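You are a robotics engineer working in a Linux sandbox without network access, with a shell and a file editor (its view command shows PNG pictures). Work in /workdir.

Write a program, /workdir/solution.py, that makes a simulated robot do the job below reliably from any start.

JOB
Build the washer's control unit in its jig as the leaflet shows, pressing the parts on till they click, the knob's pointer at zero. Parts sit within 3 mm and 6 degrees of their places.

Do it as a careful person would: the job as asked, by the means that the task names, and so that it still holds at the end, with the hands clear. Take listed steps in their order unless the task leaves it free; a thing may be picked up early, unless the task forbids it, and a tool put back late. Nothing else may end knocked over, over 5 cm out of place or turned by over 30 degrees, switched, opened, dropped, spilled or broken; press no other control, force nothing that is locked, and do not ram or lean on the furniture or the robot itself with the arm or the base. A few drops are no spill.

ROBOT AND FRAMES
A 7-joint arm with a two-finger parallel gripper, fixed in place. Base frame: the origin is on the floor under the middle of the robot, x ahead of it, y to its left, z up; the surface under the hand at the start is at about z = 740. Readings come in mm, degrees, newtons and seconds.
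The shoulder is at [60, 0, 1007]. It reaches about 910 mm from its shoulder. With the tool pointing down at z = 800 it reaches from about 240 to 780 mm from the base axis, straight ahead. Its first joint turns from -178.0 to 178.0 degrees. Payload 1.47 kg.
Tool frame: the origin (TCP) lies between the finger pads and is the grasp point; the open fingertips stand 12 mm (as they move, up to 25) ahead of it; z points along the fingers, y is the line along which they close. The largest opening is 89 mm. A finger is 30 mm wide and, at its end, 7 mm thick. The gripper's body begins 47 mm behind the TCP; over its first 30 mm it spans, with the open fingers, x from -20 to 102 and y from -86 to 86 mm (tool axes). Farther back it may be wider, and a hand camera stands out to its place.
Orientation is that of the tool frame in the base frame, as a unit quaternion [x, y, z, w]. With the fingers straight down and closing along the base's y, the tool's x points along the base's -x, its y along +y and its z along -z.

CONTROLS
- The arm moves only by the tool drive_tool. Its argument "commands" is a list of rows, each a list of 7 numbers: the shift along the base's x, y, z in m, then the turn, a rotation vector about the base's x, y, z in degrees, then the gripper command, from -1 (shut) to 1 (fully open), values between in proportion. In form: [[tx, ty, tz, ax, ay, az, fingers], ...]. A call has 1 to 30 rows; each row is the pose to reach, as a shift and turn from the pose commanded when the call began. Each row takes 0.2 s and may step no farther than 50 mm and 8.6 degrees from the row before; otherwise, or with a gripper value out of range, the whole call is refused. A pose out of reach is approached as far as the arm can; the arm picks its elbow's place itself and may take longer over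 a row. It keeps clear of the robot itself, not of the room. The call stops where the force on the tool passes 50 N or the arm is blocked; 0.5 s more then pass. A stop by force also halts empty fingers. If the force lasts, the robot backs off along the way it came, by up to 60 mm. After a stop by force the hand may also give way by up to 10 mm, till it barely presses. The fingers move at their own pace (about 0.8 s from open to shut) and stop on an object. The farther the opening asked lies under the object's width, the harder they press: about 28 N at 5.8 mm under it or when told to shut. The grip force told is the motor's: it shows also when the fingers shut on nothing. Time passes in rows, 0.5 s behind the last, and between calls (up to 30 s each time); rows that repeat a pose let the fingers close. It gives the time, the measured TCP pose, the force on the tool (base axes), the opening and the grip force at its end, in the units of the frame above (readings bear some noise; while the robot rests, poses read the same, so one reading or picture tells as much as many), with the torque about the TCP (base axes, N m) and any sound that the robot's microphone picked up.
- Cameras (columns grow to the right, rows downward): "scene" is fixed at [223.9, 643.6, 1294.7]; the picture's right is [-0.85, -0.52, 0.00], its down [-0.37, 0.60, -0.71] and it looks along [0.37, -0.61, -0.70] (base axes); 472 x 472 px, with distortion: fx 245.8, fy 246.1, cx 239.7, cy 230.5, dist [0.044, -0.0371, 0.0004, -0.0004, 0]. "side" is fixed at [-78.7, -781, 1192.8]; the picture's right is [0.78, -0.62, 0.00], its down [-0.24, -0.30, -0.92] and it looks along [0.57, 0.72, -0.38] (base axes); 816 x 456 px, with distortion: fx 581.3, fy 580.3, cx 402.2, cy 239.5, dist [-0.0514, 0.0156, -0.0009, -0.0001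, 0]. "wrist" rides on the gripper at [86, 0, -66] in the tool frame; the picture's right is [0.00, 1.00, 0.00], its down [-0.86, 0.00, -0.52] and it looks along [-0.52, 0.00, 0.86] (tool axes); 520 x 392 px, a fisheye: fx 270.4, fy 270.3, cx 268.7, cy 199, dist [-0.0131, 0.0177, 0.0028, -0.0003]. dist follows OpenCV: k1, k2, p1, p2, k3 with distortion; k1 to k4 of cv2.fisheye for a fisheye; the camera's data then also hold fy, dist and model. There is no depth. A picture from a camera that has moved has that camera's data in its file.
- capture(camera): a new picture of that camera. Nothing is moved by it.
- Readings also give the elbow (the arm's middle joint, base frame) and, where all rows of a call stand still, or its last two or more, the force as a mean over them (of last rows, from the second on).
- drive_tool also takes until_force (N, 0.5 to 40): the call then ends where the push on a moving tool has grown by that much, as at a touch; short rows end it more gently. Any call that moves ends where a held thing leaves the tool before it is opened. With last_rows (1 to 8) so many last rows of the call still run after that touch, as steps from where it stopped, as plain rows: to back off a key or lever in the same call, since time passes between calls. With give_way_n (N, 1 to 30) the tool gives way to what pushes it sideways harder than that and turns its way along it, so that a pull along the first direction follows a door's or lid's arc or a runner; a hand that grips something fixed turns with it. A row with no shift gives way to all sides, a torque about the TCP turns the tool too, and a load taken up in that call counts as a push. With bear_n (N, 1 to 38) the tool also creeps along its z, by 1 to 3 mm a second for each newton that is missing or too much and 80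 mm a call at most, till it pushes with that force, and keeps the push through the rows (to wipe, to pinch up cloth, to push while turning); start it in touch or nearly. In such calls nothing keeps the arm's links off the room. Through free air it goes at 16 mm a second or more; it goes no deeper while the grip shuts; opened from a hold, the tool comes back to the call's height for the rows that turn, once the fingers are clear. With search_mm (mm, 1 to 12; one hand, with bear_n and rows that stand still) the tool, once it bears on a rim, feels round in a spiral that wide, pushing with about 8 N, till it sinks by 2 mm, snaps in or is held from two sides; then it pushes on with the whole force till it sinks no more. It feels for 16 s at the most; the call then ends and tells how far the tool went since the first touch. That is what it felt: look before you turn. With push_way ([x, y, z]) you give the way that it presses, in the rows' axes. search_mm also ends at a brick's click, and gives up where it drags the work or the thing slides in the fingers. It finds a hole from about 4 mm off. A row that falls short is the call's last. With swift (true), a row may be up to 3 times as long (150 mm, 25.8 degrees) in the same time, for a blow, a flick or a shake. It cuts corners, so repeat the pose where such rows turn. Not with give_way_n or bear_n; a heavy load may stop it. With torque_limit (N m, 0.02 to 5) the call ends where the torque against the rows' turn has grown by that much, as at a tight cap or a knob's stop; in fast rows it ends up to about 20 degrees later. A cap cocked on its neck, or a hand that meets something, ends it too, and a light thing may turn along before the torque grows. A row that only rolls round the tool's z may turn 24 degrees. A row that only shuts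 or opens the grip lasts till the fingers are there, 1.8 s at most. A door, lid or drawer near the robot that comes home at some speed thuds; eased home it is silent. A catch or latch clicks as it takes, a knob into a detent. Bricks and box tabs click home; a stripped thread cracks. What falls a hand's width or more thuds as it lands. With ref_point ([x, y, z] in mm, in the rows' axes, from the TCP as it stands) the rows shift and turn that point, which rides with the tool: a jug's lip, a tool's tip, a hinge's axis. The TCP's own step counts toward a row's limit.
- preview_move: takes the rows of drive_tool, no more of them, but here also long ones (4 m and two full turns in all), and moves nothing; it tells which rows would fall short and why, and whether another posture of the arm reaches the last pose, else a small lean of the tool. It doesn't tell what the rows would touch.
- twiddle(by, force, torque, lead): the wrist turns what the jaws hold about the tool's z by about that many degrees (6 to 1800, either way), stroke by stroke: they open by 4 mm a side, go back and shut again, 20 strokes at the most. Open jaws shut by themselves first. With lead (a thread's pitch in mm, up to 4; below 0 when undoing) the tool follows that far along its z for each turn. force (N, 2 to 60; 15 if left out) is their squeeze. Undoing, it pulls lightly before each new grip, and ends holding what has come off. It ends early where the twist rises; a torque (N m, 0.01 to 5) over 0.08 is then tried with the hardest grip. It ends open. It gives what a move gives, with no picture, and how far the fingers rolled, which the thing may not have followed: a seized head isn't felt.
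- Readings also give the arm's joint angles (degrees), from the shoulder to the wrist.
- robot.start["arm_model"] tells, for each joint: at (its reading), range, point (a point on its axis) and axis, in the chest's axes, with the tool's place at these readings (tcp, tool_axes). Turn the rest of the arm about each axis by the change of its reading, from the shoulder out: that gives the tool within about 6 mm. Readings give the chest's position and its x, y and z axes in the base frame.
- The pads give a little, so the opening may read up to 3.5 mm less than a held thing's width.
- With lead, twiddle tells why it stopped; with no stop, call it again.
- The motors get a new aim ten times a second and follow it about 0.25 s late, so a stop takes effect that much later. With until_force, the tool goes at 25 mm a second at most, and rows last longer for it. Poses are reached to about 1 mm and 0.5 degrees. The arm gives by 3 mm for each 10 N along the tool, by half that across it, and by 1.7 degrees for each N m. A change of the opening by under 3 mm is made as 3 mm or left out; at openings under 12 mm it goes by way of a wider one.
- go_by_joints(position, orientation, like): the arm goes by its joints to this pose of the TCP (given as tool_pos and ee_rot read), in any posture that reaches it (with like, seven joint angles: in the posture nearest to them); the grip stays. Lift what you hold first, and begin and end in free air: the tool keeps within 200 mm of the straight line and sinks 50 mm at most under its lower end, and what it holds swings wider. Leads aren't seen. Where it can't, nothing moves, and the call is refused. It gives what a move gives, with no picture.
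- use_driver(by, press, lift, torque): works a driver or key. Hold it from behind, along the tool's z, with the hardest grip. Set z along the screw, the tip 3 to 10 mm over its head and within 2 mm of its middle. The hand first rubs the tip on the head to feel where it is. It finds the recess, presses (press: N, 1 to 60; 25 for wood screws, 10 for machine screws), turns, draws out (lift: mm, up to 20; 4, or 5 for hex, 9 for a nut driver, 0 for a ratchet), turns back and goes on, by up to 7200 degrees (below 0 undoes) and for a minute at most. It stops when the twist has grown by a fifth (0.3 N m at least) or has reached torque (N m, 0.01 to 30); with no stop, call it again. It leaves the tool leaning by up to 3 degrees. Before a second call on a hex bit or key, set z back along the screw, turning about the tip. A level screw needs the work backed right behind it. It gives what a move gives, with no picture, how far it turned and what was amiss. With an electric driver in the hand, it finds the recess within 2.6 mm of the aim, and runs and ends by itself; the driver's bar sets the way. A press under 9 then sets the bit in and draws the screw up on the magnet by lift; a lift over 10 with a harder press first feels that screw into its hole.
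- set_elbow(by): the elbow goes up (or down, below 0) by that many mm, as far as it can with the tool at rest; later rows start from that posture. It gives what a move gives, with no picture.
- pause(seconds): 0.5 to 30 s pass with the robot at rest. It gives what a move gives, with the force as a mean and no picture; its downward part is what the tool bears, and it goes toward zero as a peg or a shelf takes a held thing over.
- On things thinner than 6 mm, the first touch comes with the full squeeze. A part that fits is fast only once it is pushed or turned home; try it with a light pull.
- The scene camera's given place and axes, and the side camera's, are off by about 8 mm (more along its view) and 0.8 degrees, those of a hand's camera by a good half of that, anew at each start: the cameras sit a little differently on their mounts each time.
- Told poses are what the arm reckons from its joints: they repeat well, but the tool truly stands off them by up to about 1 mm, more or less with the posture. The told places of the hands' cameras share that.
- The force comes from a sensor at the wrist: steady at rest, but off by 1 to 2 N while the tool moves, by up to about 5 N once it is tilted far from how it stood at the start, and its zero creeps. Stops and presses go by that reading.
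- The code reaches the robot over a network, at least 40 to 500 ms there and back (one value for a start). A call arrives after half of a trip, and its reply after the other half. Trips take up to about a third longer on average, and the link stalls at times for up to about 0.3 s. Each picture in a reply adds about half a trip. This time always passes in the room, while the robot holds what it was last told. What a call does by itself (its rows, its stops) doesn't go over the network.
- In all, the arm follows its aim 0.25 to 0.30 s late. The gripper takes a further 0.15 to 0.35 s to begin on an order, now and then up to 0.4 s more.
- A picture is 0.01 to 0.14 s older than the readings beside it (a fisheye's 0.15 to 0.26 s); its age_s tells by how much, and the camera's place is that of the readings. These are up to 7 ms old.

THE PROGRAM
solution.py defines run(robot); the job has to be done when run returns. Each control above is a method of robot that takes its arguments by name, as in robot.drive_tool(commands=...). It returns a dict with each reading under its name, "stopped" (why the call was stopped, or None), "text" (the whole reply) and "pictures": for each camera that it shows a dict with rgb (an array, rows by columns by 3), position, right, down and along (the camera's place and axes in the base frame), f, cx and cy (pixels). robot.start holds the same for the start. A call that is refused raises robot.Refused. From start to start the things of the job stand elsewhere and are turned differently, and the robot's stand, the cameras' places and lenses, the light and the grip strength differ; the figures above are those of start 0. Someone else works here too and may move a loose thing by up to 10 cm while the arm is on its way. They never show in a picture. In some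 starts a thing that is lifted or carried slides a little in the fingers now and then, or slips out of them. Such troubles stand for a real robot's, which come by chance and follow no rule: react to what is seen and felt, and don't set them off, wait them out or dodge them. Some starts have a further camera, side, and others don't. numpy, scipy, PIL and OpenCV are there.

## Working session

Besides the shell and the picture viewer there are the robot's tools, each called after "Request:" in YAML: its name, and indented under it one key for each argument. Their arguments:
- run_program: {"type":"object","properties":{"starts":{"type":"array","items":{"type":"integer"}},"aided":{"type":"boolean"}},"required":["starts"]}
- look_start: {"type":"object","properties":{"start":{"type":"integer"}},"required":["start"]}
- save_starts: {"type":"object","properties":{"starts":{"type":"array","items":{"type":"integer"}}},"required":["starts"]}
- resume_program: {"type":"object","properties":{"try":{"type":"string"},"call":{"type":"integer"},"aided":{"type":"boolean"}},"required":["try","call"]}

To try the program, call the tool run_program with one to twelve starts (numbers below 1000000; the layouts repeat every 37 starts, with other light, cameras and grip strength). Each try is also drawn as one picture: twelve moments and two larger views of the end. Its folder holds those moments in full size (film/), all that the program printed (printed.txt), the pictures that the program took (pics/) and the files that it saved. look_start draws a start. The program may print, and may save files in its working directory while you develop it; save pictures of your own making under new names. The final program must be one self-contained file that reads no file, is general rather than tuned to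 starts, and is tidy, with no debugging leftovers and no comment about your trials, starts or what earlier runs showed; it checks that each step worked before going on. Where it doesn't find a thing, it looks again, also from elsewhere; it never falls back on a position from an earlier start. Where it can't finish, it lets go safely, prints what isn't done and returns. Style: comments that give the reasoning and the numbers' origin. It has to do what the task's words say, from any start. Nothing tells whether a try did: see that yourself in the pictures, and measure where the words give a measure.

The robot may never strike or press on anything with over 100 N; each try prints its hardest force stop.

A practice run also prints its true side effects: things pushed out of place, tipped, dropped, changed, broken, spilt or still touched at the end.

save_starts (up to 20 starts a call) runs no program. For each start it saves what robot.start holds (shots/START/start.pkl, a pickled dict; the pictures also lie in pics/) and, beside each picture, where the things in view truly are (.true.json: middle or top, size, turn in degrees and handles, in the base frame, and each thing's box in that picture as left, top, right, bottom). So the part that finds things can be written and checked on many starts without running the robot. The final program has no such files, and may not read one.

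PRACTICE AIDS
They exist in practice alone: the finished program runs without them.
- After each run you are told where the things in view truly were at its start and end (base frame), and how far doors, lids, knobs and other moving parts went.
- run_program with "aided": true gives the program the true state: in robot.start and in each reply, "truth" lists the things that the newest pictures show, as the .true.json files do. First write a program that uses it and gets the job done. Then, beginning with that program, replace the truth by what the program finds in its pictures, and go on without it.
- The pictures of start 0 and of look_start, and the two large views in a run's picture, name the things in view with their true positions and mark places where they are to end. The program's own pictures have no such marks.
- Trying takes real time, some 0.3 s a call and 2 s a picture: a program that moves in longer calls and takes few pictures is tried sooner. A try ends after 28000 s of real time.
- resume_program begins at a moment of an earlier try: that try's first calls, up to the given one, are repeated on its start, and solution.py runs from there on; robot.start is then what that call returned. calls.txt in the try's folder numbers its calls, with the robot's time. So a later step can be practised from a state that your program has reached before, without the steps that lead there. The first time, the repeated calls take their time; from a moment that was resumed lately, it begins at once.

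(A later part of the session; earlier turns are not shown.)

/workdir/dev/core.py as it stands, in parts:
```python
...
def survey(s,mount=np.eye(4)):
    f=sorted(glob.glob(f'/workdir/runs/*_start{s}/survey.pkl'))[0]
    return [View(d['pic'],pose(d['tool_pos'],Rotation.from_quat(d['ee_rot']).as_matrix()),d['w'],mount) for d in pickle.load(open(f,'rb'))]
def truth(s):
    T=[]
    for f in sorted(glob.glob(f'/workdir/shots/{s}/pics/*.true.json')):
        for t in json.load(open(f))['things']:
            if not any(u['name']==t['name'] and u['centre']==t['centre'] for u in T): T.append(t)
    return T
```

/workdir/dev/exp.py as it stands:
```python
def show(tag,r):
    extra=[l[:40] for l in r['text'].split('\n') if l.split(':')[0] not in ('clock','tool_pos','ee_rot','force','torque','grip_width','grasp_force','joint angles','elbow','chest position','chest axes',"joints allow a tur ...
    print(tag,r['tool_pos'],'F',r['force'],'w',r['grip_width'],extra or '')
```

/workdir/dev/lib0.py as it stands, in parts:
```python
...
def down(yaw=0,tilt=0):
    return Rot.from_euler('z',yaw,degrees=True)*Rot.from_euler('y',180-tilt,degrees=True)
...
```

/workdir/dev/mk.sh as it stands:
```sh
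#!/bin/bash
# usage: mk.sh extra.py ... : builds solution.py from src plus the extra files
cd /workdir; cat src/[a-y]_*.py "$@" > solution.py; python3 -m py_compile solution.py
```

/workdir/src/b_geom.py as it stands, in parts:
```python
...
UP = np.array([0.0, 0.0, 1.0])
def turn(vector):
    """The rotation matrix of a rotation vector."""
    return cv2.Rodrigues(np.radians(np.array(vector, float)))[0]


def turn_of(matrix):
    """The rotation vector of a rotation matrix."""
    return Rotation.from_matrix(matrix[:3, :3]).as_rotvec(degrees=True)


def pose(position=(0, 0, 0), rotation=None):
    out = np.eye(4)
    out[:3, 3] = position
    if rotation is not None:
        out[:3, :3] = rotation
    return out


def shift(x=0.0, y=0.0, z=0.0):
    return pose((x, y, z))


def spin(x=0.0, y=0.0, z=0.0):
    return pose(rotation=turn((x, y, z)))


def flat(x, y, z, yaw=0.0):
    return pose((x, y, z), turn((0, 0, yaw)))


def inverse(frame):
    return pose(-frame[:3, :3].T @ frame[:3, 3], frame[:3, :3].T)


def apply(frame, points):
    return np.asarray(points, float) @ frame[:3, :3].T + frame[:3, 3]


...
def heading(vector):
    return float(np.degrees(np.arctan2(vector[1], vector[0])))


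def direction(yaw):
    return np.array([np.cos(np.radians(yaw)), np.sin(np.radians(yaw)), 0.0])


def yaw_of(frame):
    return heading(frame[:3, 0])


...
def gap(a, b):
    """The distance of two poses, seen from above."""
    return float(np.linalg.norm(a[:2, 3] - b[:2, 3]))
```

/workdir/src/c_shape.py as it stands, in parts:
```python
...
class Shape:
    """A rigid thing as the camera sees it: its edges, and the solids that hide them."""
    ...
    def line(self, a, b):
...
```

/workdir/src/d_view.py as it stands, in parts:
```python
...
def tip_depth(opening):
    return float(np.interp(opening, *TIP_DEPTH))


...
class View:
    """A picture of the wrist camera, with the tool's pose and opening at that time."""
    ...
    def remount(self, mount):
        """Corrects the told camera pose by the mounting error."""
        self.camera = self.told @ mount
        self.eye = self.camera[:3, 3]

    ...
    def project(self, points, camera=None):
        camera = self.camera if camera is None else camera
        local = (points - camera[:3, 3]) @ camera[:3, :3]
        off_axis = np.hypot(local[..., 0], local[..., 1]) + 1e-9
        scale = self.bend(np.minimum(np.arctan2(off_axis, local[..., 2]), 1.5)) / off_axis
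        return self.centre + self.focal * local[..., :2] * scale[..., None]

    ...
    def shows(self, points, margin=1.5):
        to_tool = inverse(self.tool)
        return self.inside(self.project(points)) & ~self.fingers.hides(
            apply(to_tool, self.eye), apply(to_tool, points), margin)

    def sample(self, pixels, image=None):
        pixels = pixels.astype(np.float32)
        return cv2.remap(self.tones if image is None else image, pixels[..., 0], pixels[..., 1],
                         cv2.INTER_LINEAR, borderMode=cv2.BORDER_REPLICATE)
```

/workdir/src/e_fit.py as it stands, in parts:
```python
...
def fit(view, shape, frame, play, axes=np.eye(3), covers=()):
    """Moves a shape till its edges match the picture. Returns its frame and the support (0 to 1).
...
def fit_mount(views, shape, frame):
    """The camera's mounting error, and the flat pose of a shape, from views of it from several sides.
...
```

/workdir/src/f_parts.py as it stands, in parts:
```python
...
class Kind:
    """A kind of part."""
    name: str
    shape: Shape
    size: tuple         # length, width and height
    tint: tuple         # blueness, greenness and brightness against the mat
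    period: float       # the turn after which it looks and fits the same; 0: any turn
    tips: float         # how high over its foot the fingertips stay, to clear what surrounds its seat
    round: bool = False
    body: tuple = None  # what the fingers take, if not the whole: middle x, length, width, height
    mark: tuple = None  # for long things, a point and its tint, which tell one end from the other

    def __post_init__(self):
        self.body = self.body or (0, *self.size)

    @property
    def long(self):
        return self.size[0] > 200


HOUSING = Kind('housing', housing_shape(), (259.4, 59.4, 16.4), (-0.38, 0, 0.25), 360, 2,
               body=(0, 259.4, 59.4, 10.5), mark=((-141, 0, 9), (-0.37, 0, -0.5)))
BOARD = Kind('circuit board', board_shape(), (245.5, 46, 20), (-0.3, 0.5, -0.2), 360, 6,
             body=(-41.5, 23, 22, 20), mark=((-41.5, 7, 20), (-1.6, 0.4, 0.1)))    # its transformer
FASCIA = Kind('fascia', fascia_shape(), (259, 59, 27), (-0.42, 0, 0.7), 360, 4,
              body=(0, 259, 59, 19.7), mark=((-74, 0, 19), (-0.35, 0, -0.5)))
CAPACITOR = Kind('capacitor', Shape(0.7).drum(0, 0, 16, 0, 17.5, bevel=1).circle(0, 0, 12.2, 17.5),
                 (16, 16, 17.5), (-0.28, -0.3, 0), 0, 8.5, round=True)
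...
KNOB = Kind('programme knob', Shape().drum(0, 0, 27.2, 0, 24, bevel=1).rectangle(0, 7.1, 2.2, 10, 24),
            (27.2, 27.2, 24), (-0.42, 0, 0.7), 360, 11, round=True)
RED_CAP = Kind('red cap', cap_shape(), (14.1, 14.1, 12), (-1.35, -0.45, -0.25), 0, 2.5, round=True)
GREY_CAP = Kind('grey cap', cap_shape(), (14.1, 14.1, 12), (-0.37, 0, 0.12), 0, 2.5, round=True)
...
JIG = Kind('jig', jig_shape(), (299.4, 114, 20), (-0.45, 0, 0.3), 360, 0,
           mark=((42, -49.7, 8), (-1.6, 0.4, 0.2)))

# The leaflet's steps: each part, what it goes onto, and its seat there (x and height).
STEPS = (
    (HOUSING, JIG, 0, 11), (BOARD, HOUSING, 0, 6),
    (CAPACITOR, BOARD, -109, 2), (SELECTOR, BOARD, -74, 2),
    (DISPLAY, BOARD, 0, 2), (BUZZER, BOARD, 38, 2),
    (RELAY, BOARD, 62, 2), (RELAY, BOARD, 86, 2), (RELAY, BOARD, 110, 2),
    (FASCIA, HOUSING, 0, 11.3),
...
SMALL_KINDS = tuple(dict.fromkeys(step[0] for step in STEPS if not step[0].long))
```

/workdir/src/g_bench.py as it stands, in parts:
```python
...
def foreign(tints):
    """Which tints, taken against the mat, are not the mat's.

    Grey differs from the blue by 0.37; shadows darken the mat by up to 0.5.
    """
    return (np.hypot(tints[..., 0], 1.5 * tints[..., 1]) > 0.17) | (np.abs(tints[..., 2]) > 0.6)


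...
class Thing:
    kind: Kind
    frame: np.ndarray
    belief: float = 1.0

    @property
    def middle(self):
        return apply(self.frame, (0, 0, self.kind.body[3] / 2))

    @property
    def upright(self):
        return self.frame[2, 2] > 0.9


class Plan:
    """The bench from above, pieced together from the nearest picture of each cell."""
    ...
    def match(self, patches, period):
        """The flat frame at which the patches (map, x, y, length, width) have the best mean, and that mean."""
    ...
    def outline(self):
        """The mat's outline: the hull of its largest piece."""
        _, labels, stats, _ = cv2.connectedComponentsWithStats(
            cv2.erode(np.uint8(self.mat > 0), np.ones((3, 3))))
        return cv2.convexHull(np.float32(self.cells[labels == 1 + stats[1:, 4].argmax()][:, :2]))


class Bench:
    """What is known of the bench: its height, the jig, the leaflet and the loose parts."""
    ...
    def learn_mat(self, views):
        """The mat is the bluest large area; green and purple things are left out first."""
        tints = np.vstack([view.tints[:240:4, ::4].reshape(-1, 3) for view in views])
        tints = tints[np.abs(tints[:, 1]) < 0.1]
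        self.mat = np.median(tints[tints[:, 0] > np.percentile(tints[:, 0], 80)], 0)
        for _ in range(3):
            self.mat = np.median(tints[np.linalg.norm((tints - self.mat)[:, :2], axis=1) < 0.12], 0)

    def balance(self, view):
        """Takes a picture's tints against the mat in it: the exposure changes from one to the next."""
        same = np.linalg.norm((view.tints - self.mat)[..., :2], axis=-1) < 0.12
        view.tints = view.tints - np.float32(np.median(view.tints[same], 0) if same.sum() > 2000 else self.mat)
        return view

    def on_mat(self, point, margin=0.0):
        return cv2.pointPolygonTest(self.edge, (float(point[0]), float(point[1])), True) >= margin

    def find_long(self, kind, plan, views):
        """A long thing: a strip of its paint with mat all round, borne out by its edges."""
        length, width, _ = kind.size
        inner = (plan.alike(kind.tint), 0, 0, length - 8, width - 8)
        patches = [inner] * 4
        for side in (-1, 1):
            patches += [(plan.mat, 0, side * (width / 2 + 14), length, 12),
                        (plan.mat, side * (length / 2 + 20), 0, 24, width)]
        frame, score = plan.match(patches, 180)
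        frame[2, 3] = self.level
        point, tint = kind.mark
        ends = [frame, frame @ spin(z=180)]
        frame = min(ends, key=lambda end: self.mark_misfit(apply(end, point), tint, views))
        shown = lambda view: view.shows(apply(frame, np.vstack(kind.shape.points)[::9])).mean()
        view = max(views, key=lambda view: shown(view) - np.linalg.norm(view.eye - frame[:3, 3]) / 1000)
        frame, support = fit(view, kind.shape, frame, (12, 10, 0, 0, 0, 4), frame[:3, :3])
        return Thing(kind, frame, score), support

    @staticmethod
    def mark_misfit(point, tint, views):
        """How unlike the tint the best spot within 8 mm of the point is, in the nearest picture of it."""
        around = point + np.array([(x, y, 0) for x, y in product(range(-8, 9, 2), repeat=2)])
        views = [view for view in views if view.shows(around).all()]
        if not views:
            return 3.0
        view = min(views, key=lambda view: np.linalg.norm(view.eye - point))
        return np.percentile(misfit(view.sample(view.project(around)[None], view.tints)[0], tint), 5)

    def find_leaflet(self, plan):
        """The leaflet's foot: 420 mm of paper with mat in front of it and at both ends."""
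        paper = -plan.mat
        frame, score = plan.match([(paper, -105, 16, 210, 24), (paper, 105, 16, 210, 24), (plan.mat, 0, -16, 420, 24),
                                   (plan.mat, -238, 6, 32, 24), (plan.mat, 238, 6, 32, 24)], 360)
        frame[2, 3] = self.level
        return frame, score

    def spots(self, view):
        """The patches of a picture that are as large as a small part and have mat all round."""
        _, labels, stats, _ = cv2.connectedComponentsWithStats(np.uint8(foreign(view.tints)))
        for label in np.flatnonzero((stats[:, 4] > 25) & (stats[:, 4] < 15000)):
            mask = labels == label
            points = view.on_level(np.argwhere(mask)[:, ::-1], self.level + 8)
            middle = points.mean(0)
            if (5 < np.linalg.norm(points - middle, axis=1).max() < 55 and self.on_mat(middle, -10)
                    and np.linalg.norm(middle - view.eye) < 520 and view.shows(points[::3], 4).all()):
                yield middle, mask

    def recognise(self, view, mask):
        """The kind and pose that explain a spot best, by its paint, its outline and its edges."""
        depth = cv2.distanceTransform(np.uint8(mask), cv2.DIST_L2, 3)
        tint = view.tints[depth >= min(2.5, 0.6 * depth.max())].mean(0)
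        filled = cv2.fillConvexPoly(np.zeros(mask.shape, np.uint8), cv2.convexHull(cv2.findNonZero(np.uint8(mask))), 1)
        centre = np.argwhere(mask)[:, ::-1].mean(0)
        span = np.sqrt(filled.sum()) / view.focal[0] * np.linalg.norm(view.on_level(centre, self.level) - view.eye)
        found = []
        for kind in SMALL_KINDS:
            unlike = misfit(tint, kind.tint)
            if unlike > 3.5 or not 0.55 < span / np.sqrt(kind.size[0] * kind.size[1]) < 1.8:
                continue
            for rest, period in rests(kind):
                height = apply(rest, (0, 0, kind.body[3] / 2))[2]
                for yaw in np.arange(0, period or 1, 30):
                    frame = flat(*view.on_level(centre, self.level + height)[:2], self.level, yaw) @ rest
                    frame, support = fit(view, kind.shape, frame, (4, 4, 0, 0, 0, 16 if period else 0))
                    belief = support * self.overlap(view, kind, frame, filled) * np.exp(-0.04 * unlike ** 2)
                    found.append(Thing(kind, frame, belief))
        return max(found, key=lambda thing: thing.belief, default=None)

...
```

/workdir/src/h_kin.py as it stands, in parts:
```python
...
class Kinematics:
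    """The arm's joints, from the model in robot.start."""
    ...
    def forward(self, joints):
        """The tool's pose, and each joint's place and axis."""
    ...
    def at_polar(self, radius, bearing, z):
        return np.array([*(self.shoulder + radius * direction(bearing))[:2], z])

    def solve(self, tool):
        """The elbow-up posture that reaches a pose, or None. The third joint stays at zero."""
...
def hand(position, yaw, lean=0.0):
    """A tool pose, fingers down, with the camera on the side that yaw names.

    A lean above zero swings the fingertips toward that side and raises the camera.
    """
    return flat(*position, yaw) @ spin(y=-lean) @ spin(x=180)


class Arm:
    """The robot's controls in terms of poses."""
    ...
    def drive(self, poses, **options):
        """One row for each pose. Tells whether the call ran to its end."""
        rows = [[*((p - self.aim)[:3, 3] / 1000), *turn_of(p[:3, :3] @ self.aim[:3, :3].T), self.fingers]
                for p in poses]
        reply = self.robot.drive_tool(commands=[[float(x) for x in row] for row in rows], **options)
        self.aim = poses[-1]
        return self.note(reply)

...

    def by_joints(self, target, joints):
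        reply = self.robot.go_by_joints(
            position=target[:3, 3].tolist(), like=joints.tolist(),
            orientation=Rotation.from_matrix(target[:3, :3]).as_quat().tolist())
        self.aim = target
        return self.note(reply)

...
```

```bash
cd /workdir && python3 - <<'EOF'
s=open('src/g_bench.py').read()
a=s.index('    def find_leaflet'); b=s.index('    def spots')
s=s[:a]+'''    def find_leaflet(self, plan, views):
        """The leaflet's foot: 420 mm of paper with mat in front of it and at both ends."""
        paper = -plan.mat
        frame, score = plan.match([(paper, -105, 16, 210, 24), (paper, 105, 16, 210, 24), (plan.mat, 0, -16, 420, 24),
                                   (plan.mat, -238, 6, 32, 24), (plan.mat, 238, 6, 32, 24)], 360)
        frame[2, 3] = self.level
        return self.refit(LEAFLET, frame, views, (16, 10, 0, 0, 0, 4))[0] if score > 0.7 else None

    @staticmethod
    def refit(shape, frame, views, play):
        """Fits a shape in the picture that shows the most of it, from nearest."""
        points = apply(frame, np.vstack(shape.points)[::9])
        view = max(views, key=lambda view: view.shows(points).mean() - np.linalg.norm(view.eye - frame[:3, 3]) / 1000)
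        return fit(view, shape, frame, play, frame[:3, :3])

    def update(self, view):
        """Brings the small parts up to date with a picture."""
        unlike_mat = cv2.dilate(np.uint8(foreign(view.tints)), np.ones((5, 5)))
        for thing in list(self.things):
            points = apply(thing.frame, np.vstack(thing.kind.shape.points)[::3])
            if view.shows(points, 4).all() and view.sample(view.project(points)[None], unlike_mat).mean() < 0.5:
                self.things.remove(thing)
        for middle, mask in self.spots(view):
            distance = np.linalg.norm(middle - view.eye)
            known = [thing for thing in self.things if np.linalg.norm((thing.middle - middle)[:2]) < 16]
            # A part is fitted anew only if it has moved or is now seen from much nearer.
            if any(np.linalg.norm((thing.middle - middle)[:2]) < 6 and thing.distance < 1.2 * distance for thing in known):
                continue
            thing = self.recognise(view, mask)
            if thing and thing.belief > 0.3:
                thing.distance = distance
                self.things = [other for other in self.things if other not in known] + [thing]

'''+s[b:]
a=s.index("        shown = lambda view"); b=s.index("    @staticmethod\n    def mark_misfit")
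s=s[:a]+'''        frame, support = self.refit(kind.shape, frame, views, (12, 10, 0, 0, 0, 4))
        return Thing(kind, frame, support) if score > 0.6 and support > 0.4 else None

'''+s[b:]
s=s.replace('''    belief: float = 1.0
''','''    belief: float = 1.0
    distance: float = 0.0       # from the camera, when it was fitted
''')
s=s.replace("                    found.append(Thing(kind, frame, belief))\n","""                    if kind.mark:
                        belief *= 0.6 + 0.4 * np.exp(-0.1 * self.mark_misfit(apply(frame, kind.mark[0]), kind.mark[1], [view], 1) ** 2)
                    found.append(Thing(kind, frame, belief))
""")
s=s.replace('''    def mark_misfit(point, tint, views):
        """How unlike the tint the best spot within 8 mm of the point is, in the nearest picture of it."""
        around = point + np.array([(x, y, 0) for x, y in product(range(-8, 9, 2), repeat=2)])
''','''    def mark_misfit(point, tint, views, play):
        """How unlike the tint the best spot within the play round a point is, in the nearest picture of it."""
        around = point + np.array([(x, y, 0) for x, y in product(np.linspace(-play, play, 9), repeat=2)])
''')
s=s.replace("self.mark_misfit(apply(end, point), tint, views))","self.mark_misfit(apply(end, point), tint, views, 8))")
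open('src/g_bench.py','w').write(s)
s=open('src/f_parts.py').read()
s=s.replace("(27.2, 27.2, 24), (-0.42, 0, 0.7), 360, 11, round=True)","(27.2, 27.2, 24), (-0.42, 0, 0.7), 360, 11, round=True, mark=((0, 8, 24), (-1.0, -0.25, 0.2)))")
s=s.replace("# for long things, a point and its tint, which tell one end from the other","# a point and its tint, which tell one end from the other")
s=s.replace('''
# The leaflet's steps''','''
# The leaflet stands on the bench like an easel: 420 mm wide, 315 mm up its
# face, leaning back by 32 degrees. Its frame is at the middle of its foot.
LEAFLET_LEAN = spin(x=-32)
LEAFLET = Shape(3).line((-210, 0, 1), (210, 0, 1))
LEAFLET.line((-210, 0, 1), apply(LEAFLET_LEAN, (-210, 0, 120))).line((210, 0, 1), apply(LEAFLET_LEAN, (210, 0, 120)))

# The leaflet's steps''')
open('src/f_parts.py','w').write(s)
EOF
cat > src/i_plan.py <<'EOF'


# ---------------------------------------------------------------- planning

def lattice(xs, ys, zs):
    return np.array(list(product(xs, ys, zs)), float)


def hand_points(opening):
    """Points on the outside of the fingers, the body and the camera, in the tool frame."""
    tip, inner = tip_depth(opening), opening / 2
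    half = np.vstack([
        lattice(np.linspace(-15, 15, 5), (inner, inner + 7.5), tip - np.array([0, 8, 16, 28])),
        lattice((-19, 0, 19), (inner + 20, inner + 36), (tip - 42,)),
        lattice((-20, 10, 40, 70, 102), (0, 43, 86), (-47, -77)),
        lattice((-40, 35, 110), (0, 43, 86), (-85, -120)),
        lattice((-45, 45), (0, 55), (-170,))])
    return np.vstack([half, half * (1, -1, 1)])


def clearance(points, obstacles):
    """The least distance of points from boxes and drums (frame at the middle, half sizes, round)."""
    least = np.inf
    for frame, half, is_round in obstacles:
        local = np.abs(apply(inverse(frame), points))
        if is_round:
            local = np.c_[np.hypot(local[:, 0], local[:, 1]), 0 * local[:, 1], local[:, 2]]
        over = local - half
        least = min(least, (np.linalg.norm(np.maximum(over, 0), axis=1) + np.minimum(over.max(1), 0)).min())
    return least


def bulk(kind, frame):
    """A thing as an obstacle."""
    length, width, height = kind.size
    tab = 19 if kind is HOUSING else 0
    return frame @ shift(-tab / 2, 0, height / 2), np.array([length + tab, width, height]) / 2, kind.round


def bulk_points(kind, frame):
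    middle, half, _ = bulk(kind, frame)
    return apply(middle, lattice(*(np.linspace(-h, h, int(h / 6) + 2) for h in half)))


@dataclass
class Grasp:
    tool: np.ndarray
    width: float
    use: str            # 'seat': straight to its seat; 'flip': to stand it up; 'shift': to lay it nearer
    cost: float = 0.0
    slack: float = 12.0  # how much wider than the part the fingers come

    @property
    def opening(self):
        return self.width + self.slack


class Planner:
    """Chooses grasps, resting places and routes that the arm reaches and that touch nothing."""

    TRAVEL = 150.0      # the TCP's height in transit: the fingertips pass 58 mm over the finished unit
    APPROACH = 32.0     # the last stretch to a part goes along the fingers

    def __init__(self, kinematics, bench):
        self.kinematics, self.bench = kinematics, bench

    def raised(self, tool):
        return shift(z=max(0.0, self.bench.level + self.TRAVEL - tool[2, 3])) @ tool

    def furniture(self):
        bench = self.bench
        fixed = [(pose(self.kinematics.shoulder - 150 * UP), np.array([100, 100, 260]), True)]    # the arm's foot
        if bench.leaflet is not None:
            fixed.append((bench.leaflet @ LEAFLET_LEAN @ shift(0, 90, 155), np.array([218, 96, 168]), False))
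        if bench.jig is not None:
            fixed.append(bulk(JIG, bench.jig))
            fixed.append((bench.jig @ shift(z=34), np.array([130, 30, 34]), False))     # room for the unit
        return fixed

    def obstacles(self, but=None):
        return self.furniture() + [bulk(thing.kind, thing.frame) for thing in self.bench.things if thing is not but]

    def arm_clearance(self, joints, obstacles):
        """How far the forearm and wrist, taken as 55 mm thick all round, are from the bench and obstacles."""
        _, points, _ = self.kinematics.forward(joints)
        points = np.vstack([np.linspace(points[3], points[5], 7), np.linspace(points[5], points[6], 3)])
        return min(clearance(points, obstacles[1:]), points[:, 2].min() - self.bench.level) - 55

    def room(self, tool, opening, obstacles):
        """The hand's clearance on its way in to a pose; None if the arm can't work there."""
        own = hand_points(opening)
        points = apply(tool, np.vstack([own - (0, 0, back) for back in (0, 16, self.APPROACH)]))
        room = clearance(points, obstacles)
        body = apply(tool, own[own[:, 2] < -30])
        if room < 0.5 or body[:, 2].min() < self.bench.level + 8:
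            return None
        joints = self.kinematics.solve(tool)
        if joints is None or self.arm_clearance(joints, obstacles) < 10:
            return None
        return room if self.kinematics.solve(self.hover(tool)) is not None else None

    def hover(self, tool):
        return self.raised(tool @ shift(z=-self.APPROACH))

    def set_down(self, tool, width, height):
        """The tool moved up or down till the lowest corner of the shut fingers is so high over the bench."""
        corners = apply(tool, lattice((-15, 15), (-width / 2 - 4, width / 2 + 4), (tip_depth(width),)))
        return shift(z=self.bench.level + height - corners[:, 2].min()) @ tool

    def grasps(self, thing):
        """All the ways of taking a thing, with a cost for leaning."""
        kind, frame = thing.kind, thing.frame
        x, length, width, height = kind.body
        middle = apply(frame, (x, 0, height / 2))
        across = heading(frame[:3, 1]) - 90
        ways = [(middle, across + turned, width, True, 12) for turned in (0, 180)]
        if thing.upright and kind.round:
            ways += [(middle, across + turned, width, True, 12) for turned in range(15, 360, 15) if turned != 180]
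        elif thing.upright and not kind.long:
            ways += [(middle, across + turned, length, kind.period == 90, 12) for turned in (90, 270)]
        elif thing.upright and kind is FASCIA:
            # Side-on at the end of the reach, the hand leans too far for the whole width:
            # one finger then goes into the window, and the 21 mm of rail are pinched.
            ways += [(apply(frame, (0, 19 * side, 0)), across + turned, 21, False, 7)
                     for side in (-1, 1) for turned in (0, 180)]
        for point, yaw, span, fits_seat, slack in ways:
            if thing.upright and fits_seat:
                yield Grasp(self.set_down(hand(point, yaw), span, kind.tips), span, 'seat')
            if not thing.upright and abs(frame[2, 2]) < 0.3:
                yield self.flip(thing, middle, yaw, span)
            top = kind.body[3] if thing.upright else 2 * (middle[2] - self.bench.level)
            low = 2 if not kind.long else kind.tips if fits_seat else 8
            for lean, side in product((-20, -10, 0, 10, 20, 28, 36, 44, 52), (0, -8, 8, -16, 16, -24, 24)):
                # A sideways lean lifts one fingertip; it still has to reach 6 mm down the part.
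                if side and (kind.round or low + (span + 4) * np.sin(np.radians(abs(side))) > top - (6 if fits_seat else 0)):
                    continue
                tool = hand(point, yaw, lean) @ spin(x=side)
                # Leaning, the pad's lower corner is brought to the part, rather than its middle.
                touch = apply(tool, (np.clip(-lean / 2, -10, 10), 0, tip_depth(span) - 4))
                tool = self.set_down(shift(*(point - touch)[:2]) @ tool, span, low)
                yield Grasp(tool, span, 'shift', 200 + abs(lean) + 2 * abs(side) + 40 * (slack < 12), slack)

    def flip(self, thing, middle, yaw, span):
        """A grasp of a lying part from its top end, such that a quarter turn stands it up.

        The turn is shared out as 28 and 62 degrees of lean: on the camera's side the
        hand can't go lower than that. The fingers' end cuts across the part's corner,
        2 mm inside both the side that lies on the bench and the foot.
        """
        camera_at_top = direction(yaw) @ thing.frame[:3, 2] > 0
        tool = self.set_down(hand(middle, yaw, -28 if camera_at_top else 62), span, 2)
        corners = apply(inverse(thing.frame) @ tool, lattice((-15, 15), (0,), (tip_depth(span),)))
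        return Grasp(shift(*thing.frame[:3, 2] * (2 - corners[:, 2].min())) @ tool, span, 'flip', 100)

    def plan(self, thing, joints):
        """The best grasp and, unless it serves for the seat, where to set the thing down. None if there is none."""
        obstacles, best = self.obstacles(but=thing), None
        for grasp in sorted(self.grasps(thing), key=lambda grasp: grasp.cost):
            if best and grasp.cost >= best[0]:
                break
            room = self.room(grasp.tool, grasp.opening, obstacles)
            if room is None:
                continue
            roll = self.kinematics.solve(grasp.tool)[6]
            cost = grasp.cost + 6 * max(0.0, 8 - room) + (abs(roll) + abs(roll - joints[6])) / 30
            if best is None or cost < best[0]:
                place = None if grasp.use == 'seat' else self.resting_place(thing, grasp)
                if grasp.use == 'seat' or place is not None:
                    best = (cost, grasp, place)
        return best and best[1:]

    def resting_place(self, thing, grasp):
        """A free spot within easy reach where the grasp can leave the thing and the next can take it."""
        kinematics, bench = self.kinematics, self.bench
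        held, obstacles = inverse(grasp.tool) @ thing.frame, self.obstacles(but=thing)
        rest = np.eye(4) if grasp.use == 'flip' else shift(*-thing.middle[:2], -bench.level) @ thing.frame
        spots = [kinematics.at_polar(radius, bearing, bench.level)
                 for radius in range(360, 661, 30) for bearing in range(-90, 121, 4)]
        for spot in sorted((spot for spot in spots if bench.on_mat(spot, 60)),
                           key=lambda spot: np.linalg.norm(spot - thing.middle) + abs(kinematics.radius(spot) - 520)):
            if clearance(spot[None] + 8 * UP, obstacles) < 40:
                continue
            outward = kinematics.bearing(spot) - yaw_of(grasp.tool @ inverse(thing.frame) @ rest if False else rest @ inverse(held))
            for turned in (0, 30, -30, 60, -60, 90, -90):
                frame = flat(*spot, outward + turned) @ rest
                points = bulk_points(thing.kind, frame)
                if (clearance(points, obstacles) > 28 and all(bench.on_mat(p, 30) for p in points[[0, -1]])
                        and (self.room(frame @ inverse(held), grasp.opening, obstacles) or 0) > 8
                        and any(later.use != 'shift' and self.room(later.tool, later.opening, obstacles)
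                                for later in self.grasps(Thing(thing.kind, frame)))):
                    return frame
        return None

    def route(self, start, end, points):
        """Postures from one to the other, such that the points (tool frame) clear the furniture.

        The arm may go directly, draw in before or after it swings round, or both.
        """
        furniture, tucked = self.furniture(), self.kinematics.solve(
            hand(self.kinematics.at_polar(430, 0, self.bench.level + self.TRAVEL + 30), 0))
        facing = lambda posture, other: np.r_[other[0], posture[1:6], other[6]]
        routes = []
        for stops in ([], [facing(end, start)], [facing(start, end)], [facing(tucked, start), facing(tucked, end)]):
            stops = [start, *stops, end]
            postures = np.vstack([np.linspace(a, b, int(np.abs(b - a).max() / 6) + 2) for a, b in zip(stops, stops[1:])])
            swept = np.vstack([apply(self.kinematics.forward(posture)[0], points) for posture in postures])
            routes.append((min(clearance(swept, furniture), swept[:, 2].min() - self.bench.level - 30), stops))
            if routes[-1][0] > 25:
                break
        stops = max(routes, key=lambda route: route[0])[1]
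        # go_by_joints keeps within 200 mm of the straight line, which holds for swings of up to 70 degrees.
        return [posture for a, b in zip(stops, stops[1:])
                for posture in np.linspace(a, b, int(abs(b[0] - a[0]) / 70) + 2)[1:]]
EOF
sed -i 's/yaw_of(grasp.tool @ inverse(thing.frame) @ rest if False else rest @ inverse(held))/yaw_of(rest @ inverse(held))/' src/i_plan.py
cd dev && cat > t_plan.py <<'EOF'
from core import *
import collections
NAME={'unit housing':HOUSING,'circuit board':BOARD,'purple capacitor':CAPACITOR,'red button cap':RED_CAP,'grey button cap':GREY_CAP}
NAME.update({k.name:k for k in SMALL_KINDS+(FASCIA,)})
def lean_of(t): 
    z=t[:3,2]; return f"{np.degrees(np.arcsin(t[2,0])):.0f}/{np.degrees(np.arcsin(t[2,1])):.0f}"
for s in map(int,sys.argv[1:]):
    t0=time.time(); st=pickle.load(open(f'/workdir/shots/{s}/start.pkl','rb')); k=Kinematics(st)
    vs=survey(s); T=truth(s); b=Bench(740); b.learn_mat(vs); [b.balance(v) for v in vs]
    plan=Plan(vs,(60,0),960,748); b.edge=plan.outline(); b.jig=b.find_long(JIG,plan,vs).frame; b.leaflet=b.find_leaflet(plan,vs)
    d=inverse(b.jig)@b.leaflet
    for kk in (HOUSING,BOARD,FASCIA): b.things.append(b.find_long(kk,plan,vs))
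    for v in vs: b.update(v)
    print(s,'leaf',d[:2,3].round(),round(yaw_of(d),1),len(b.things),'missing',[x.name for x in (collections.Counter(x[0] for x in STEPS)-collections.Counter(t.kind for t in b.things)).elements()],f'{time.time()-t0:.0f}s')
    p=Planner(k,b); q=np.zeros(7)
    for kind,*_ in STEPS:
        c=[t for t in b.things if t.kind is kind]
        if not c: continue
        th=c[0]; o=[]; t0=time.time(); r0=k.radius(th.middle)
        for i in range(4):
            r=p.plan(th,q)
            if r is None: o.append('NONE'); break
            g,place=r
            if g.use=='seat': break
            o.append(f'{g.use} lean {lean_of(g.tool)} w{g.width} ->r{k.radius(place[:3,3]):.0f}'); th.frame=place
        if o: print('   ',kind.name,f'r{r0:.0f}',o,f'{time.time()-t0:.1f}s')
        b.things.remove(th)
EOF
python3 t_plan.py 0 1 2 3 4 5 6 7 8
```

```text
0 leaf [ 32. 229.] -0.8 17 missing ['selector switch'] 9s
    green cap r716 ['shift lean 10/0 w14.1 ->r540'] 0.3s
1 leaf [ 14. 244.] -3.8 18 missing [] 10s
    circuit board r697 ['shift lean 10/0 w22 ->r540'] 0.1s
    selector switch r641 ['shift lean 10/0 w22 ->r630', 'flip lean 62/0 w22 ->r600'] 0.5s
    fascia r851 ['shift lean 44/-6 w59 ->r570'] 0.5s
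    programme knob r782 ['shift lean 20/0 w27.2 ->r540'] 0.8s
2 leaf [ 18. 234.] 2.4 18 missing [] 8s
    circuit board r723 ['shift lean 20/0 w22 ->r540'] 0.1s
    selector switch r635 ['flip lean 62/0 w22 ->r540'] 0.1s
    fascia r792 ['shift lean 0/16 w21 ->r540'] 0.8s
    green cap r712 ['shift lean 10/0 w14.1 ->r660'] 0.3s
3 leaf [  7. 222.] 2.4 16 missing ['selector switch', 'programme knob'] 8s
    fascia r747 ['shift lean 20/0 w59 ->r600'] 0.2s
    grey cap r708 ['shift lean 10/0 w14.1 ->r540'] 0.4s
4 leaf [-35. 242.] 0.3 18 missing ['capacitor'] 9s
    selector switch r535 ['flip lean -28/0 w22 ->r540'] 0.0s
    relay r706 ['shift lean 10/0 w19 ->r540'] 0.1s
    relay r733 ['shift lean -10/0 w15 ->r540'] 0.1s
    relay r748 ['shift lean -10/0 w19 ->r630'] 0.1s
    fascia r782 ['shift lean 0/16 w21 ->r540'] 0.7s
    programme knob r722 ['shift lean 10/0 w27.2 ->r540'] 0.4s
5 leaf [ 45. 258.] -2.2 17 missing ['relay'] 9s
    selector switch r522 ['flip lean -28/0 w22 ->r510'] 0.0s
    relay r744 ['shift lean -20/0 w15 ->r630'] 0.2s
    fascia r726 ['shift lean 0/8 w59 ->r540'] 0.1s
    red cap r728 ['shift lean 10/0 w14.1 ->r540'] 0.5s
    grey cap r795 ['shift lean 28/0 w14.1 ->r540'] 0.9s
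    grey cap r715 ['shift lean 10/0 w14.1 ->r540'] 0.5s
    green cap r757 ['shift lean 20/0 w14.1 ->r540'] 0.7s
6 leaf [ -9. 250.] -1.5 17 missing ['capacitor'] 8s
    selector switch r345 ['shift lean 0/0 w22 ->r390', 'flip lean 62/0 w22 ->r420'] 0.2s
    relay r752 ['shift lean -20/0 w15 ->r600'] 0.2s
    dial ring r752 ['shift lean 20/0 w43.5 ->r630'] 0.8s
    red cap r731 ['shift lean 20/0 w14.1 ->r660'] 0.4s
7 leaf [  4. 263.] -1.7 17 missing ['relay'] 9s
    selector switch r341 ['shift lean 0/0 w22 ->r517', 'flip lean 62/0 w22 ->r510'] 0.3s
    relay r775 ['shift lean 20/0 w19 ->r540'] 0.2s
    fascia r757 ['shift lean 20/0 w59 ->r570'] 0.1s
8 leaf [ 77. 267.] 1.3 18 missing [] 8s
    selector switch r343 ['flip lean -28/0 w22 ->r510'] 0.1s
    fascia r722 ['shift lean 10/0 w59 ->r540'] 0.1s
    programme knob r725 ['shift lean -10/0 w27.2 ->r540'] 0.2s
```

```bash
cd /workdir && python3 - <<'EOF'
s=open('src/i_plan.py').read()
s=s.replace("return self.raised(tool @ shift(z=-self.APPROACH))","return self.raised(tool @ shift(z=-110))")
s=s.replace("ways += [(middle, across + turned, width, True, 12) for turned in range(15, 360, 15) if turned != 180]","ways += [(middle, across + turned, width, not kind.period, 12) for turned in range(15, 360, 15) if turned != 180]")
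s=s.replace("low = 2 if not kind.long else kind.tips if fits_seat else 8","low = 2 if not kind.long else kind.tips if slack == 12 else 8")
s=s.replace("top - (6 if fits_seat else 0)","top - (6 if slack == 12 else 0)")
open('src/i_plan.py','w').write(s)
s=open('src/h_kin.py').read()
s=s.replace('''    def by_joints(self, target, joints):
''','''    def stay(self, rows, **options):
        return self.drive([self.aim] * rows, **options)

    def open_to(self, opening):
        """Sets the opening that the following rows ask for; the command is linear in it."""
        self.fingers = float(np.clip(opening / 44.4 - 1, -1, 1))

    def settle(self, target):
        """Moves to a pose more closely than one move does: friction leaves the joints up to 1 mm short."""
        self.line(target)
        for _ in range(4):
            offset, swing = (target - self.tool)[:3, 3], turn_of(target[:3, :3] @ self.tool[:3, :3].T)
            if np.linalg.norm(offset[:2]) < 0.25 and np.linalg.norm(swing) < 0.2:
                return
            self.drive([pose(self.aim[:3, 3] + 0.8 * offset, turn(0.8 * swing) @ self.aim[:3, :3])] * 2)

    def by_joints(self, joints):
        target = self.kinematics.forward(joints)[0]
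''')
open('src/h_kin.py','w').write(s)
EOF
cat > src/j_build.py <<'EOF'


# ---------------------------------------------------------------- the job

class Stuck(Exception):
    """The job can't go on."""


class Builder:
    CAMERA = np.array([86, 0, -66])     # in the tool frame, from the task

    def __init__(self, robot):
        self.arm = Arm(robot)
        self.kinematics = self.arm.kinematics
        self.bench = Bench(level=740.0)     # the task's rough figure, till the fingers have felt it
        self.planner = Planner(self.kinematics, self.bench)
        self.unit = []      # the parts in the jig, as things
        self.held = None    # the part in the fingers, with its frame in the tool's

    def say(self, *words):
        pass

    # ------------------------------------------------------------ moving and looking

    def travel(self, target):
        """Straight up, by the joints to over the target, and straight down."""
        arm, planner = self.arm, self.planner
        if arm.aim[2, 3] < planner.raised(arm.aim)[2, 3] - 1:
            arm.line(planner.raised(arm.aim), 40)
        points = hand_points(arm.opening)[::3]
        if self.held:
            points = np.vstack([points, bulk_points(self.held.kind, self.held.frame)[::5]])
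        posture = self.kinematics.solve(planner.raised(target))
        if posture is None:
            return False
        return all(arm.by_joints(stop) for stop in planner.route(arm.joints, posture, points)) and arm.line(target, 40)

    def look(self):
        view = self.bench.balance(self.arm.look())
        if not self.held:
            self.bench.update(view)
        return view

    def sweep(self, offset=0.0):
        """Pictures of all that the arm reaches: a near and a far ring, from 300 mm over the bench."""
        views = []
        self.arm.open_to(89)
        for radius, lean, bearings in ((350, 28, (-50, -5, 40, 85)), (570, 45, (90, 55, 20, -15, -50))):
            for bearing in np.array(bearings) + offset:
                eye = self.kinematics.at_polar(radius, bearing, self.bench.level + 300)
                if self.travel(hand(eye, bearing, lean) @ shift(*-self.CAMERA)):
                    views.append(self.arm.look())
        return views

    def take_stock(self, views):
        """Finds the loose parts in a sweep's pictures."""
        bench = self.bench
        plan = Plan(views, self.kinematics.shoulder, 960, bench.level + 8)
        wanted = [kind for kind in (HOUSING, BOARD, FASCIA) if not self.in_unit(kind)]
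        bench.things = [thing for thing in (bench.find_long(kind, plan, views) for kind in wanted) if thing]
        for view in views:
            bench.update(view)
        return plan

    def in_unit(self, kind):
        return next((thing for thing in self.unit if thing.kind is kind), None)

    def survey(self):
        bench = self.bench
        for offset in (0, 17, -17):
            views = self.sweep(offset)
            bench.learn_mat(views)
            views = [bench.balance(view) for view in views]
            plan = Plan(views, self.kinematics.shoulder, 960, bench.level + 8)
            jig, bench.leaflet = bench.find_long(JIG, plan, views), bench.find_leaflet(plan, views)
            if jig and self.calibrate(jig.frame):
                break
        else:
            raise Stuck('the jig was not found')
        for view in views:
            view.remount(self.arm.mount)
        bench.edge = plan.outline()
        plan = self.take_stock(views)
        bench.leaflet = bench.find_leaflet(plan, views)

    def calibrate(self, jig):
        """Feels the jig's height, and finds how the camera sits from pictures of the jig."""
        arm, bench = self.arm, self.bench
        yaw, views = yaw_of(jig), []
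        for x, height, turned, lean in ((-30, 150, 0, 0), (-90, 70, 0, 0), (0, 150, 90, 25), (90, 70, 180, 0), (30, 150, 180, 0)):
            if self.travel(hand(apply(jig, (x, 0, 8)), yaw + turned, lean) @ shift(z=-height)):
                views.append(arm.look())
        arm.open_to(18)
        plate = hand(apply(jig, (0, 0, 8 + tip_depth(18))), yaw + 180)
        arm.line(shift(z=15) @ plate, 40)
        touched = not arm.line(shift(z=-15) @ plate, 3, until_force=3)
        # The arm gives by 0.3 mm for each newton, and the readings tell that.
        level = arm.tool[2, 3] - tip_depth(arm.opening) - 8
        arm.line(shift(z=30) @ plate)
        if not touched:
            return False
        bench.level = jig[2, 3] = level
        mount, frame, support = fit_mount(views, JIG.shape, jig)
        self.say('calibrated', level, mount[:3, 3], turn_of(mount), frame[:2, 3], yaw_of(frame), support)
        if support > 0.5:
            arm.mount, bench.jig = mount, frame
            self.unit = [Thing(JIG, frame)]
        return support > 0.5

    # ------------------------------------------------------------ picking up

    def find(self, kind):
        """The loose part of this kind that is nearest to the jig; if none is known, the bench is searched again."""
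        for offset in (None, 17, -17, 0):
            if offset is not None:
                self.take_stock([self.bench.balance(view) for view in self.sweep(offset)])
            things = [thing for thing in self.bench.things if thing.kind is kind]
            if things:
                return min(things, key=lambda thing: gap(thing.frame, self.bench.jig) - 300 * thing.belief)
        raise Stuck(f'no {kind.name} was found')

    def look_again(self, thing):
        """The part as a new picture shows it, or None if it is not there."""
        bench, kind = self.bench, thing.kind
        thing.distance = np.inf
        view = self.look()
        if kind.long:
            seen = bench.find_long(kind, Plan([view], thing.middle, 300, bench.level + 8), [view])
        else:
            near = [other for other in bench.things if other.kind is kind and gap(other.frame, thing.frame) < 130]
            seen = min(near, key=lambda other: gap(other.frame, thing.frame), default=None)
            if seen is thing:
                # It makes no spot of its own when it joins a finger or a neighbour in the picture.
                thing.frame, support = fit(view, kind.shape, thing.frame, (6, 6, 0, 0, 0, 12 if kind.period else 0))
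                seen = thing if support > 0.55 else None
        bench.things = [other for other in bench.things if other not in (thing, seen)] + ([seen] if seen else [])
        return seen

    def fetch(self, kind):
        """Takes a part as its seat needs it, first standing it up or bringing it nearer if need be."""
        arm, planner, thing = self.arm, self.planner, None
        for _ in range(12):
            thing = thing or self.find(kind)
            plan = planner.plan(thing, arm.joints)
            if plan is None:
                raise Stuck(f'the {kind.name} is out of reach')
            arm.open_to(plan[0].opening)
            hover = planner.hover(plan[0].tool)
            thing = self.travel(hover) and self.look_again(thing)
            plan = thing and planner.plan(thing, arm.joints)
            self.say('seen', kind.name, thing, plan)
            if not plan:
                continue
            grasp, place = plan
            # The picture must be fresh when the fingers go down; after a long way, another is taken.
            step = inverse(hover) @ planner.hover(grasp.tool)
            if np.linalg.norm(step[:3, 3]) > 45 or np.linalg.norm(turn_of(step)) > 25 or not self.grip(thing, grasp):
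                continue
            if place is None:
                return
            thing = self.lay_down(place, grasp.opening)
        raise Stuck(f'the {kind.name} could not be picked up')

    def grip(self, thing, grasp):
        arm = self.arm
        arm.open_to(grasp.opening)
        before = grasp.tool @ shift(z=-self.planner.APPROACH)
        arm.line(before, 35)
        # A stop within 2 mm of the end is the fingertips on the mat, not on a part.
        if not arm.line(grasp.tool, 5, until_force=5):
            if np.linalg.norm((grasp.tool - arm.tool)[:3, 3]) > 2.5:
                self.say('descent stopped', arm.reply['text'])
                arm.line(before)
                return False
            arm.line(shift(z=1) @ arm.tool)
        arm.open_to(0)
        arm.stay(1)
        self.say('gripped', arm.opening, grasp.width, arm.reply['grasp_force'], (inverse(grasp.tool) @ arm.tool)[:3, 3])
        if abs(arm.opening - grasp.width) > 3.5:
            arm.open_to(max(arm.opening + 6, grasp.opening))
            arm.stay(1)
            arm.line(before)
            return False
        # The pads centre and square the part; along them, it stays where it was.
        along = (inverse(arm.tool) @ grasp.tool)[:3, 3] * (1, 0, 1)
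        self.held = Thing(thing.kind, shift(*along) @ inverse(grasp.tool) @ thing.frame)
        self.width = arm.opening
        self.bench.things.remove(thing)
        return True

    def lay_down(self, place, opening):
        """Sets the held part down on the bench, by touch. Returns it as a loose thing."""
        arm, kind = self.arm, self.held.kind
        tool = place @ inverse(self.held.frame)
        if self.travel(shift(z=20) @ tool):
            arm.line(shift(z=-4) @ tool, 4, until_force=4)
            self.say('laid', (arm.tool - tool)[:3, 3], arm.reply['force'], arm.opening)
        thing = Thing(kind, place)
        self.let_go(opening)
        self.bench.things.append(thing)
        return thing

    def let_go(self, opening):
        arm = self.arm
        arm.open_to(opening)
        arm.stay(1)
        self.held = None
        arm.line(arm.aim @ shift(z=-self.planner.APPROACH), 16)

    # ------------------------------------------------------------ fitting

    def covers(self, but):
        return [(thing.kind.shape, thing.frame) for thing in self.unit + [self.carried()] if thing and thing is not but]

    def carried(self):
        return self.held and Thing(self.held.kind, self.arm.tool @ self.held.frame)

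    def refit_base(self, view, base):
        """The housing and what is in it have a millimetre of play, so they are measured before each part."""
        frame, support = fit(view, base.kind.shape, base.frame, (2.5, 2.5, 0, 0, 0, 0.8), base.frame[:3, :3], self.covers(base))
        self.say('base', base.kind.name, (inverse(base.frame) @ frame)[:2, 3], yaw_of(inverse(base.frame) @ frame), support)
        if support > 0.45:
            base.frame = frame

    def refit_held(self, view):
        held, tool = self.held, self.arm.tool
        for play in ((5, 0, 5, 0, 10, 0), (4, 1, 0, 0, 0, 3 if held.kind.period else 0)):
            frame, support = fit(view, held.kind.shape, tool @ held.frame, play, tool[:3, :3])
            change = inverse(tool) @ frame
            self.say('held', (change - held.frame)[:3, 3], turn_of(change[:3, :3] @ held.frame[:3, :3].T), support)
        if support > 0.45:
            held.frame = change

    def seated(self, seat):
        """The tool's pose with the held part on the seat: fingers across the unit, the camera over its middle."""
        held, kind = self.held.frame, self.held.kind
        turns = np.arange(0, 360, kind.period) if kind.period else [
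            yaw_of(held @ spin(x=180)) * 0 - yaw_of(inverse(held)) + half for half in (0, 180)]
        inward = -np.sign(apply(inverse(self.bench.jig), seat[:3, 3])[0] + 5) * seat[:3, 0]
        return max((seat @ spin(z=turned) @ inverse(held) for turned in turns), key=lambda tool: tool[:3, 0] @ inward)

    def insert(self, kind, base, x, z):
        """Sets the held part on its seat and presses it home."""
        arm = self.arm
        if not self.travel(shift(z=24) @ self.seated(base.frame @ shift(x, 0, z))):
            self.say('travel stopped', arm.reply['text'])
            return False
        view = self.look()
        self.refit_base(view, base)
        self.refit_held(view)
        target = self.seated(base.frame @ shift(x, 0, z))
        height = lambda: arm.tool[2, 3] - target[2, 3]
        state = lambda name: self.say(name, (inverse(target) @ arm.tool)[:3, 3] * (1, 1, -1), turn_of(inverse(target) @ arm.tool), arm.reply['force'], arm.clicks - clicks, arm.opening)
        clicks = arm.clicks
        arm.settle(shift(z=17) @ target)
        state('settled')
        arm.line(shift(z=-21) @ arm.aim, 3, until_force=4)
        state('touch')
        arm.stay(5, bear_n=14, give_way_n=1)
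        state('light')
        if height() > 2.8:
            arm.stay(3, bear_n=14, search_mm=4)
            state('search')
            self.say(arm.reply['text'].splitlines()[:2])
        for force in (28, 37):
            if height() < 2.8 and arm.clicks == clicks and (force < 30 or kind not in (HOUSING, BOARD)):
                arm.stay(5, bear_n=force, give_way_n=1)
                state('press')
        arm.stay(4, bear_n=1, give_way_n=1)
        state('unloaded')
        home = arm.clicks > clicks or kind in (HOUSING, BOARD) and height() < 1.8
        if home:
            self.unit.append(self.carried())
            self.unit[-1].frame = base.frame @ shift(x, 0, z)
            self.let_go(self.width + 8)
        else:
            arm.line(shift(z=24) @ target)
        return home

    def build(self, step):
        kind, onto, x, z = step
        self.fetch(kind)
        for _ in range(3):
            if self.insert(kind, self.in_unit(onto), x, z):
                break
        else:
            raise Stuck(f'the {kind.name} did not go home')
        if kind.long:
            self.travel(self.planner.raised(self.arm.aim))
            self.refit_base(self.look(), self.unit[-1])


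def run(robot):
    builder, done = Builder(robot), 0
    try:
        builder.survey()
        for step in STEPS:
            builder.build(step)
            done += 1
    except Stuck as trouble:
        print(f'Stopped: {trouble}. Not fitted:', ', '.join(step[0].name for step in STEPS[done:]))
EOF
sed -i 's/            yaw_of(held @ spin(x=180)) \* 0 - yaw_of(inverse(held)) + half for half in (0, 180)\]/            half - yaw_of(inverse(held)) for half in (0, 180)]/' src/j_build.py
cat > dev/debug.py <<'EOF'


# ---- development only
import pickle as _pk, time as _time
np.set_printoptions(precision=2, suppress=True, linewidth=200)
_LOG = open('log.txt', 'w'); _VIEWS = []
def _fmt(w):
    if isinstance(w, (float, np.floating)): return f'{w:.2f}'
    if isinstance(w, Thing): return f'<{w.kind.name} {w.frame[:2,3].round(1)} {yaw_of(w.frame @ spin(y=0 if w.upright else -90)):.0f} {"" if w.upright else "LYING "}b={w.belief:.2f}>'
    if isinstance(w, Grasp): return f'<{w.use} yaw {heading(w.tool[:3,1])-90:.0f} lean {np.degrees(np.arcsin(w.tool[2,0])):.0f}/{np.degrees(np.arcsin(w.tool[2,1])):.0f}>'
    if isinstance(w, np.ndarray) and w.shape == (4, 4): return f'[{w[:3,3].round(1)}]'
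    if isinstance(w, (tuple, list)): return '(' + ' '.join(_fmt(x) for x in w) + ')'
    return str(w)
def _say(self, *words):
    print(f'{self.arm.reply["clock"]:6.1f} c{self.arm.calls} v{len(_VIEWS)-1}', *map(_fmt, words), file=_LOG, flush=True)
Builder.say = _say
Arm.calls = 0
_note, _look, _build, _run = Arm.note, Arm.look, Builder.build, run
def _n(self, reply):
    self.calls += 1
    heard = [l for l in reply['text'].splitlines() if l.startswith('heard') and 'snap' not in l]
    if heard or reply['stopped'] and 'push' not in reply['stopped']:
        print(f'{reply["clock"]:6.1f} c{self.calls} !!', reply['stopped'], heard, reply['grip_width'], file=_LOG, flush=True)
    return _note(self, reply)
def _l(self):
    self.calls += 1
    picture = self.robot.capture(camera='wrist')['pictures']['wrist']
    b = _B[0]
    _VIEWS.append(dict(pic=picture, tool=self.tool, w=self.opening, mount=self.mount, level=b.bench.level, mat=b.bench.mat,
                       held=b.held and (b.held.kind.name, b.held.frame.copy()), unit=[(t.kind.name, t.frame.copy()) for t in b.unit],
                       things=[(t.kind.name, t.frame.copy()) for t in b.bench.things]))
    _pk.dump(_VIEWS[-1], open(f'v{len(_VIEWS)-1:03d}.pkl', 'wb'))
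    return View(picture, self.tool, self.opening, self.mount)
def _b(self, step):
    self.say('=====', step[0].name, step[2])
    return _build(self, step)
_B = []
_init = Builder.__init__
def _i(self, robot):
    _init(self, robot); _B.append(self)
Arm.note, Arm.look, Builder.build, Builder.__init__ = _n, _l, _b, _i
def run(robot):
    t = _time.time()
    _run(robot)
    _B[0].say('END', _time.time() - t, _time.process_time())
EOF
dev/mk.sh dev/debug.py && echo ok
```

```text
ok
```

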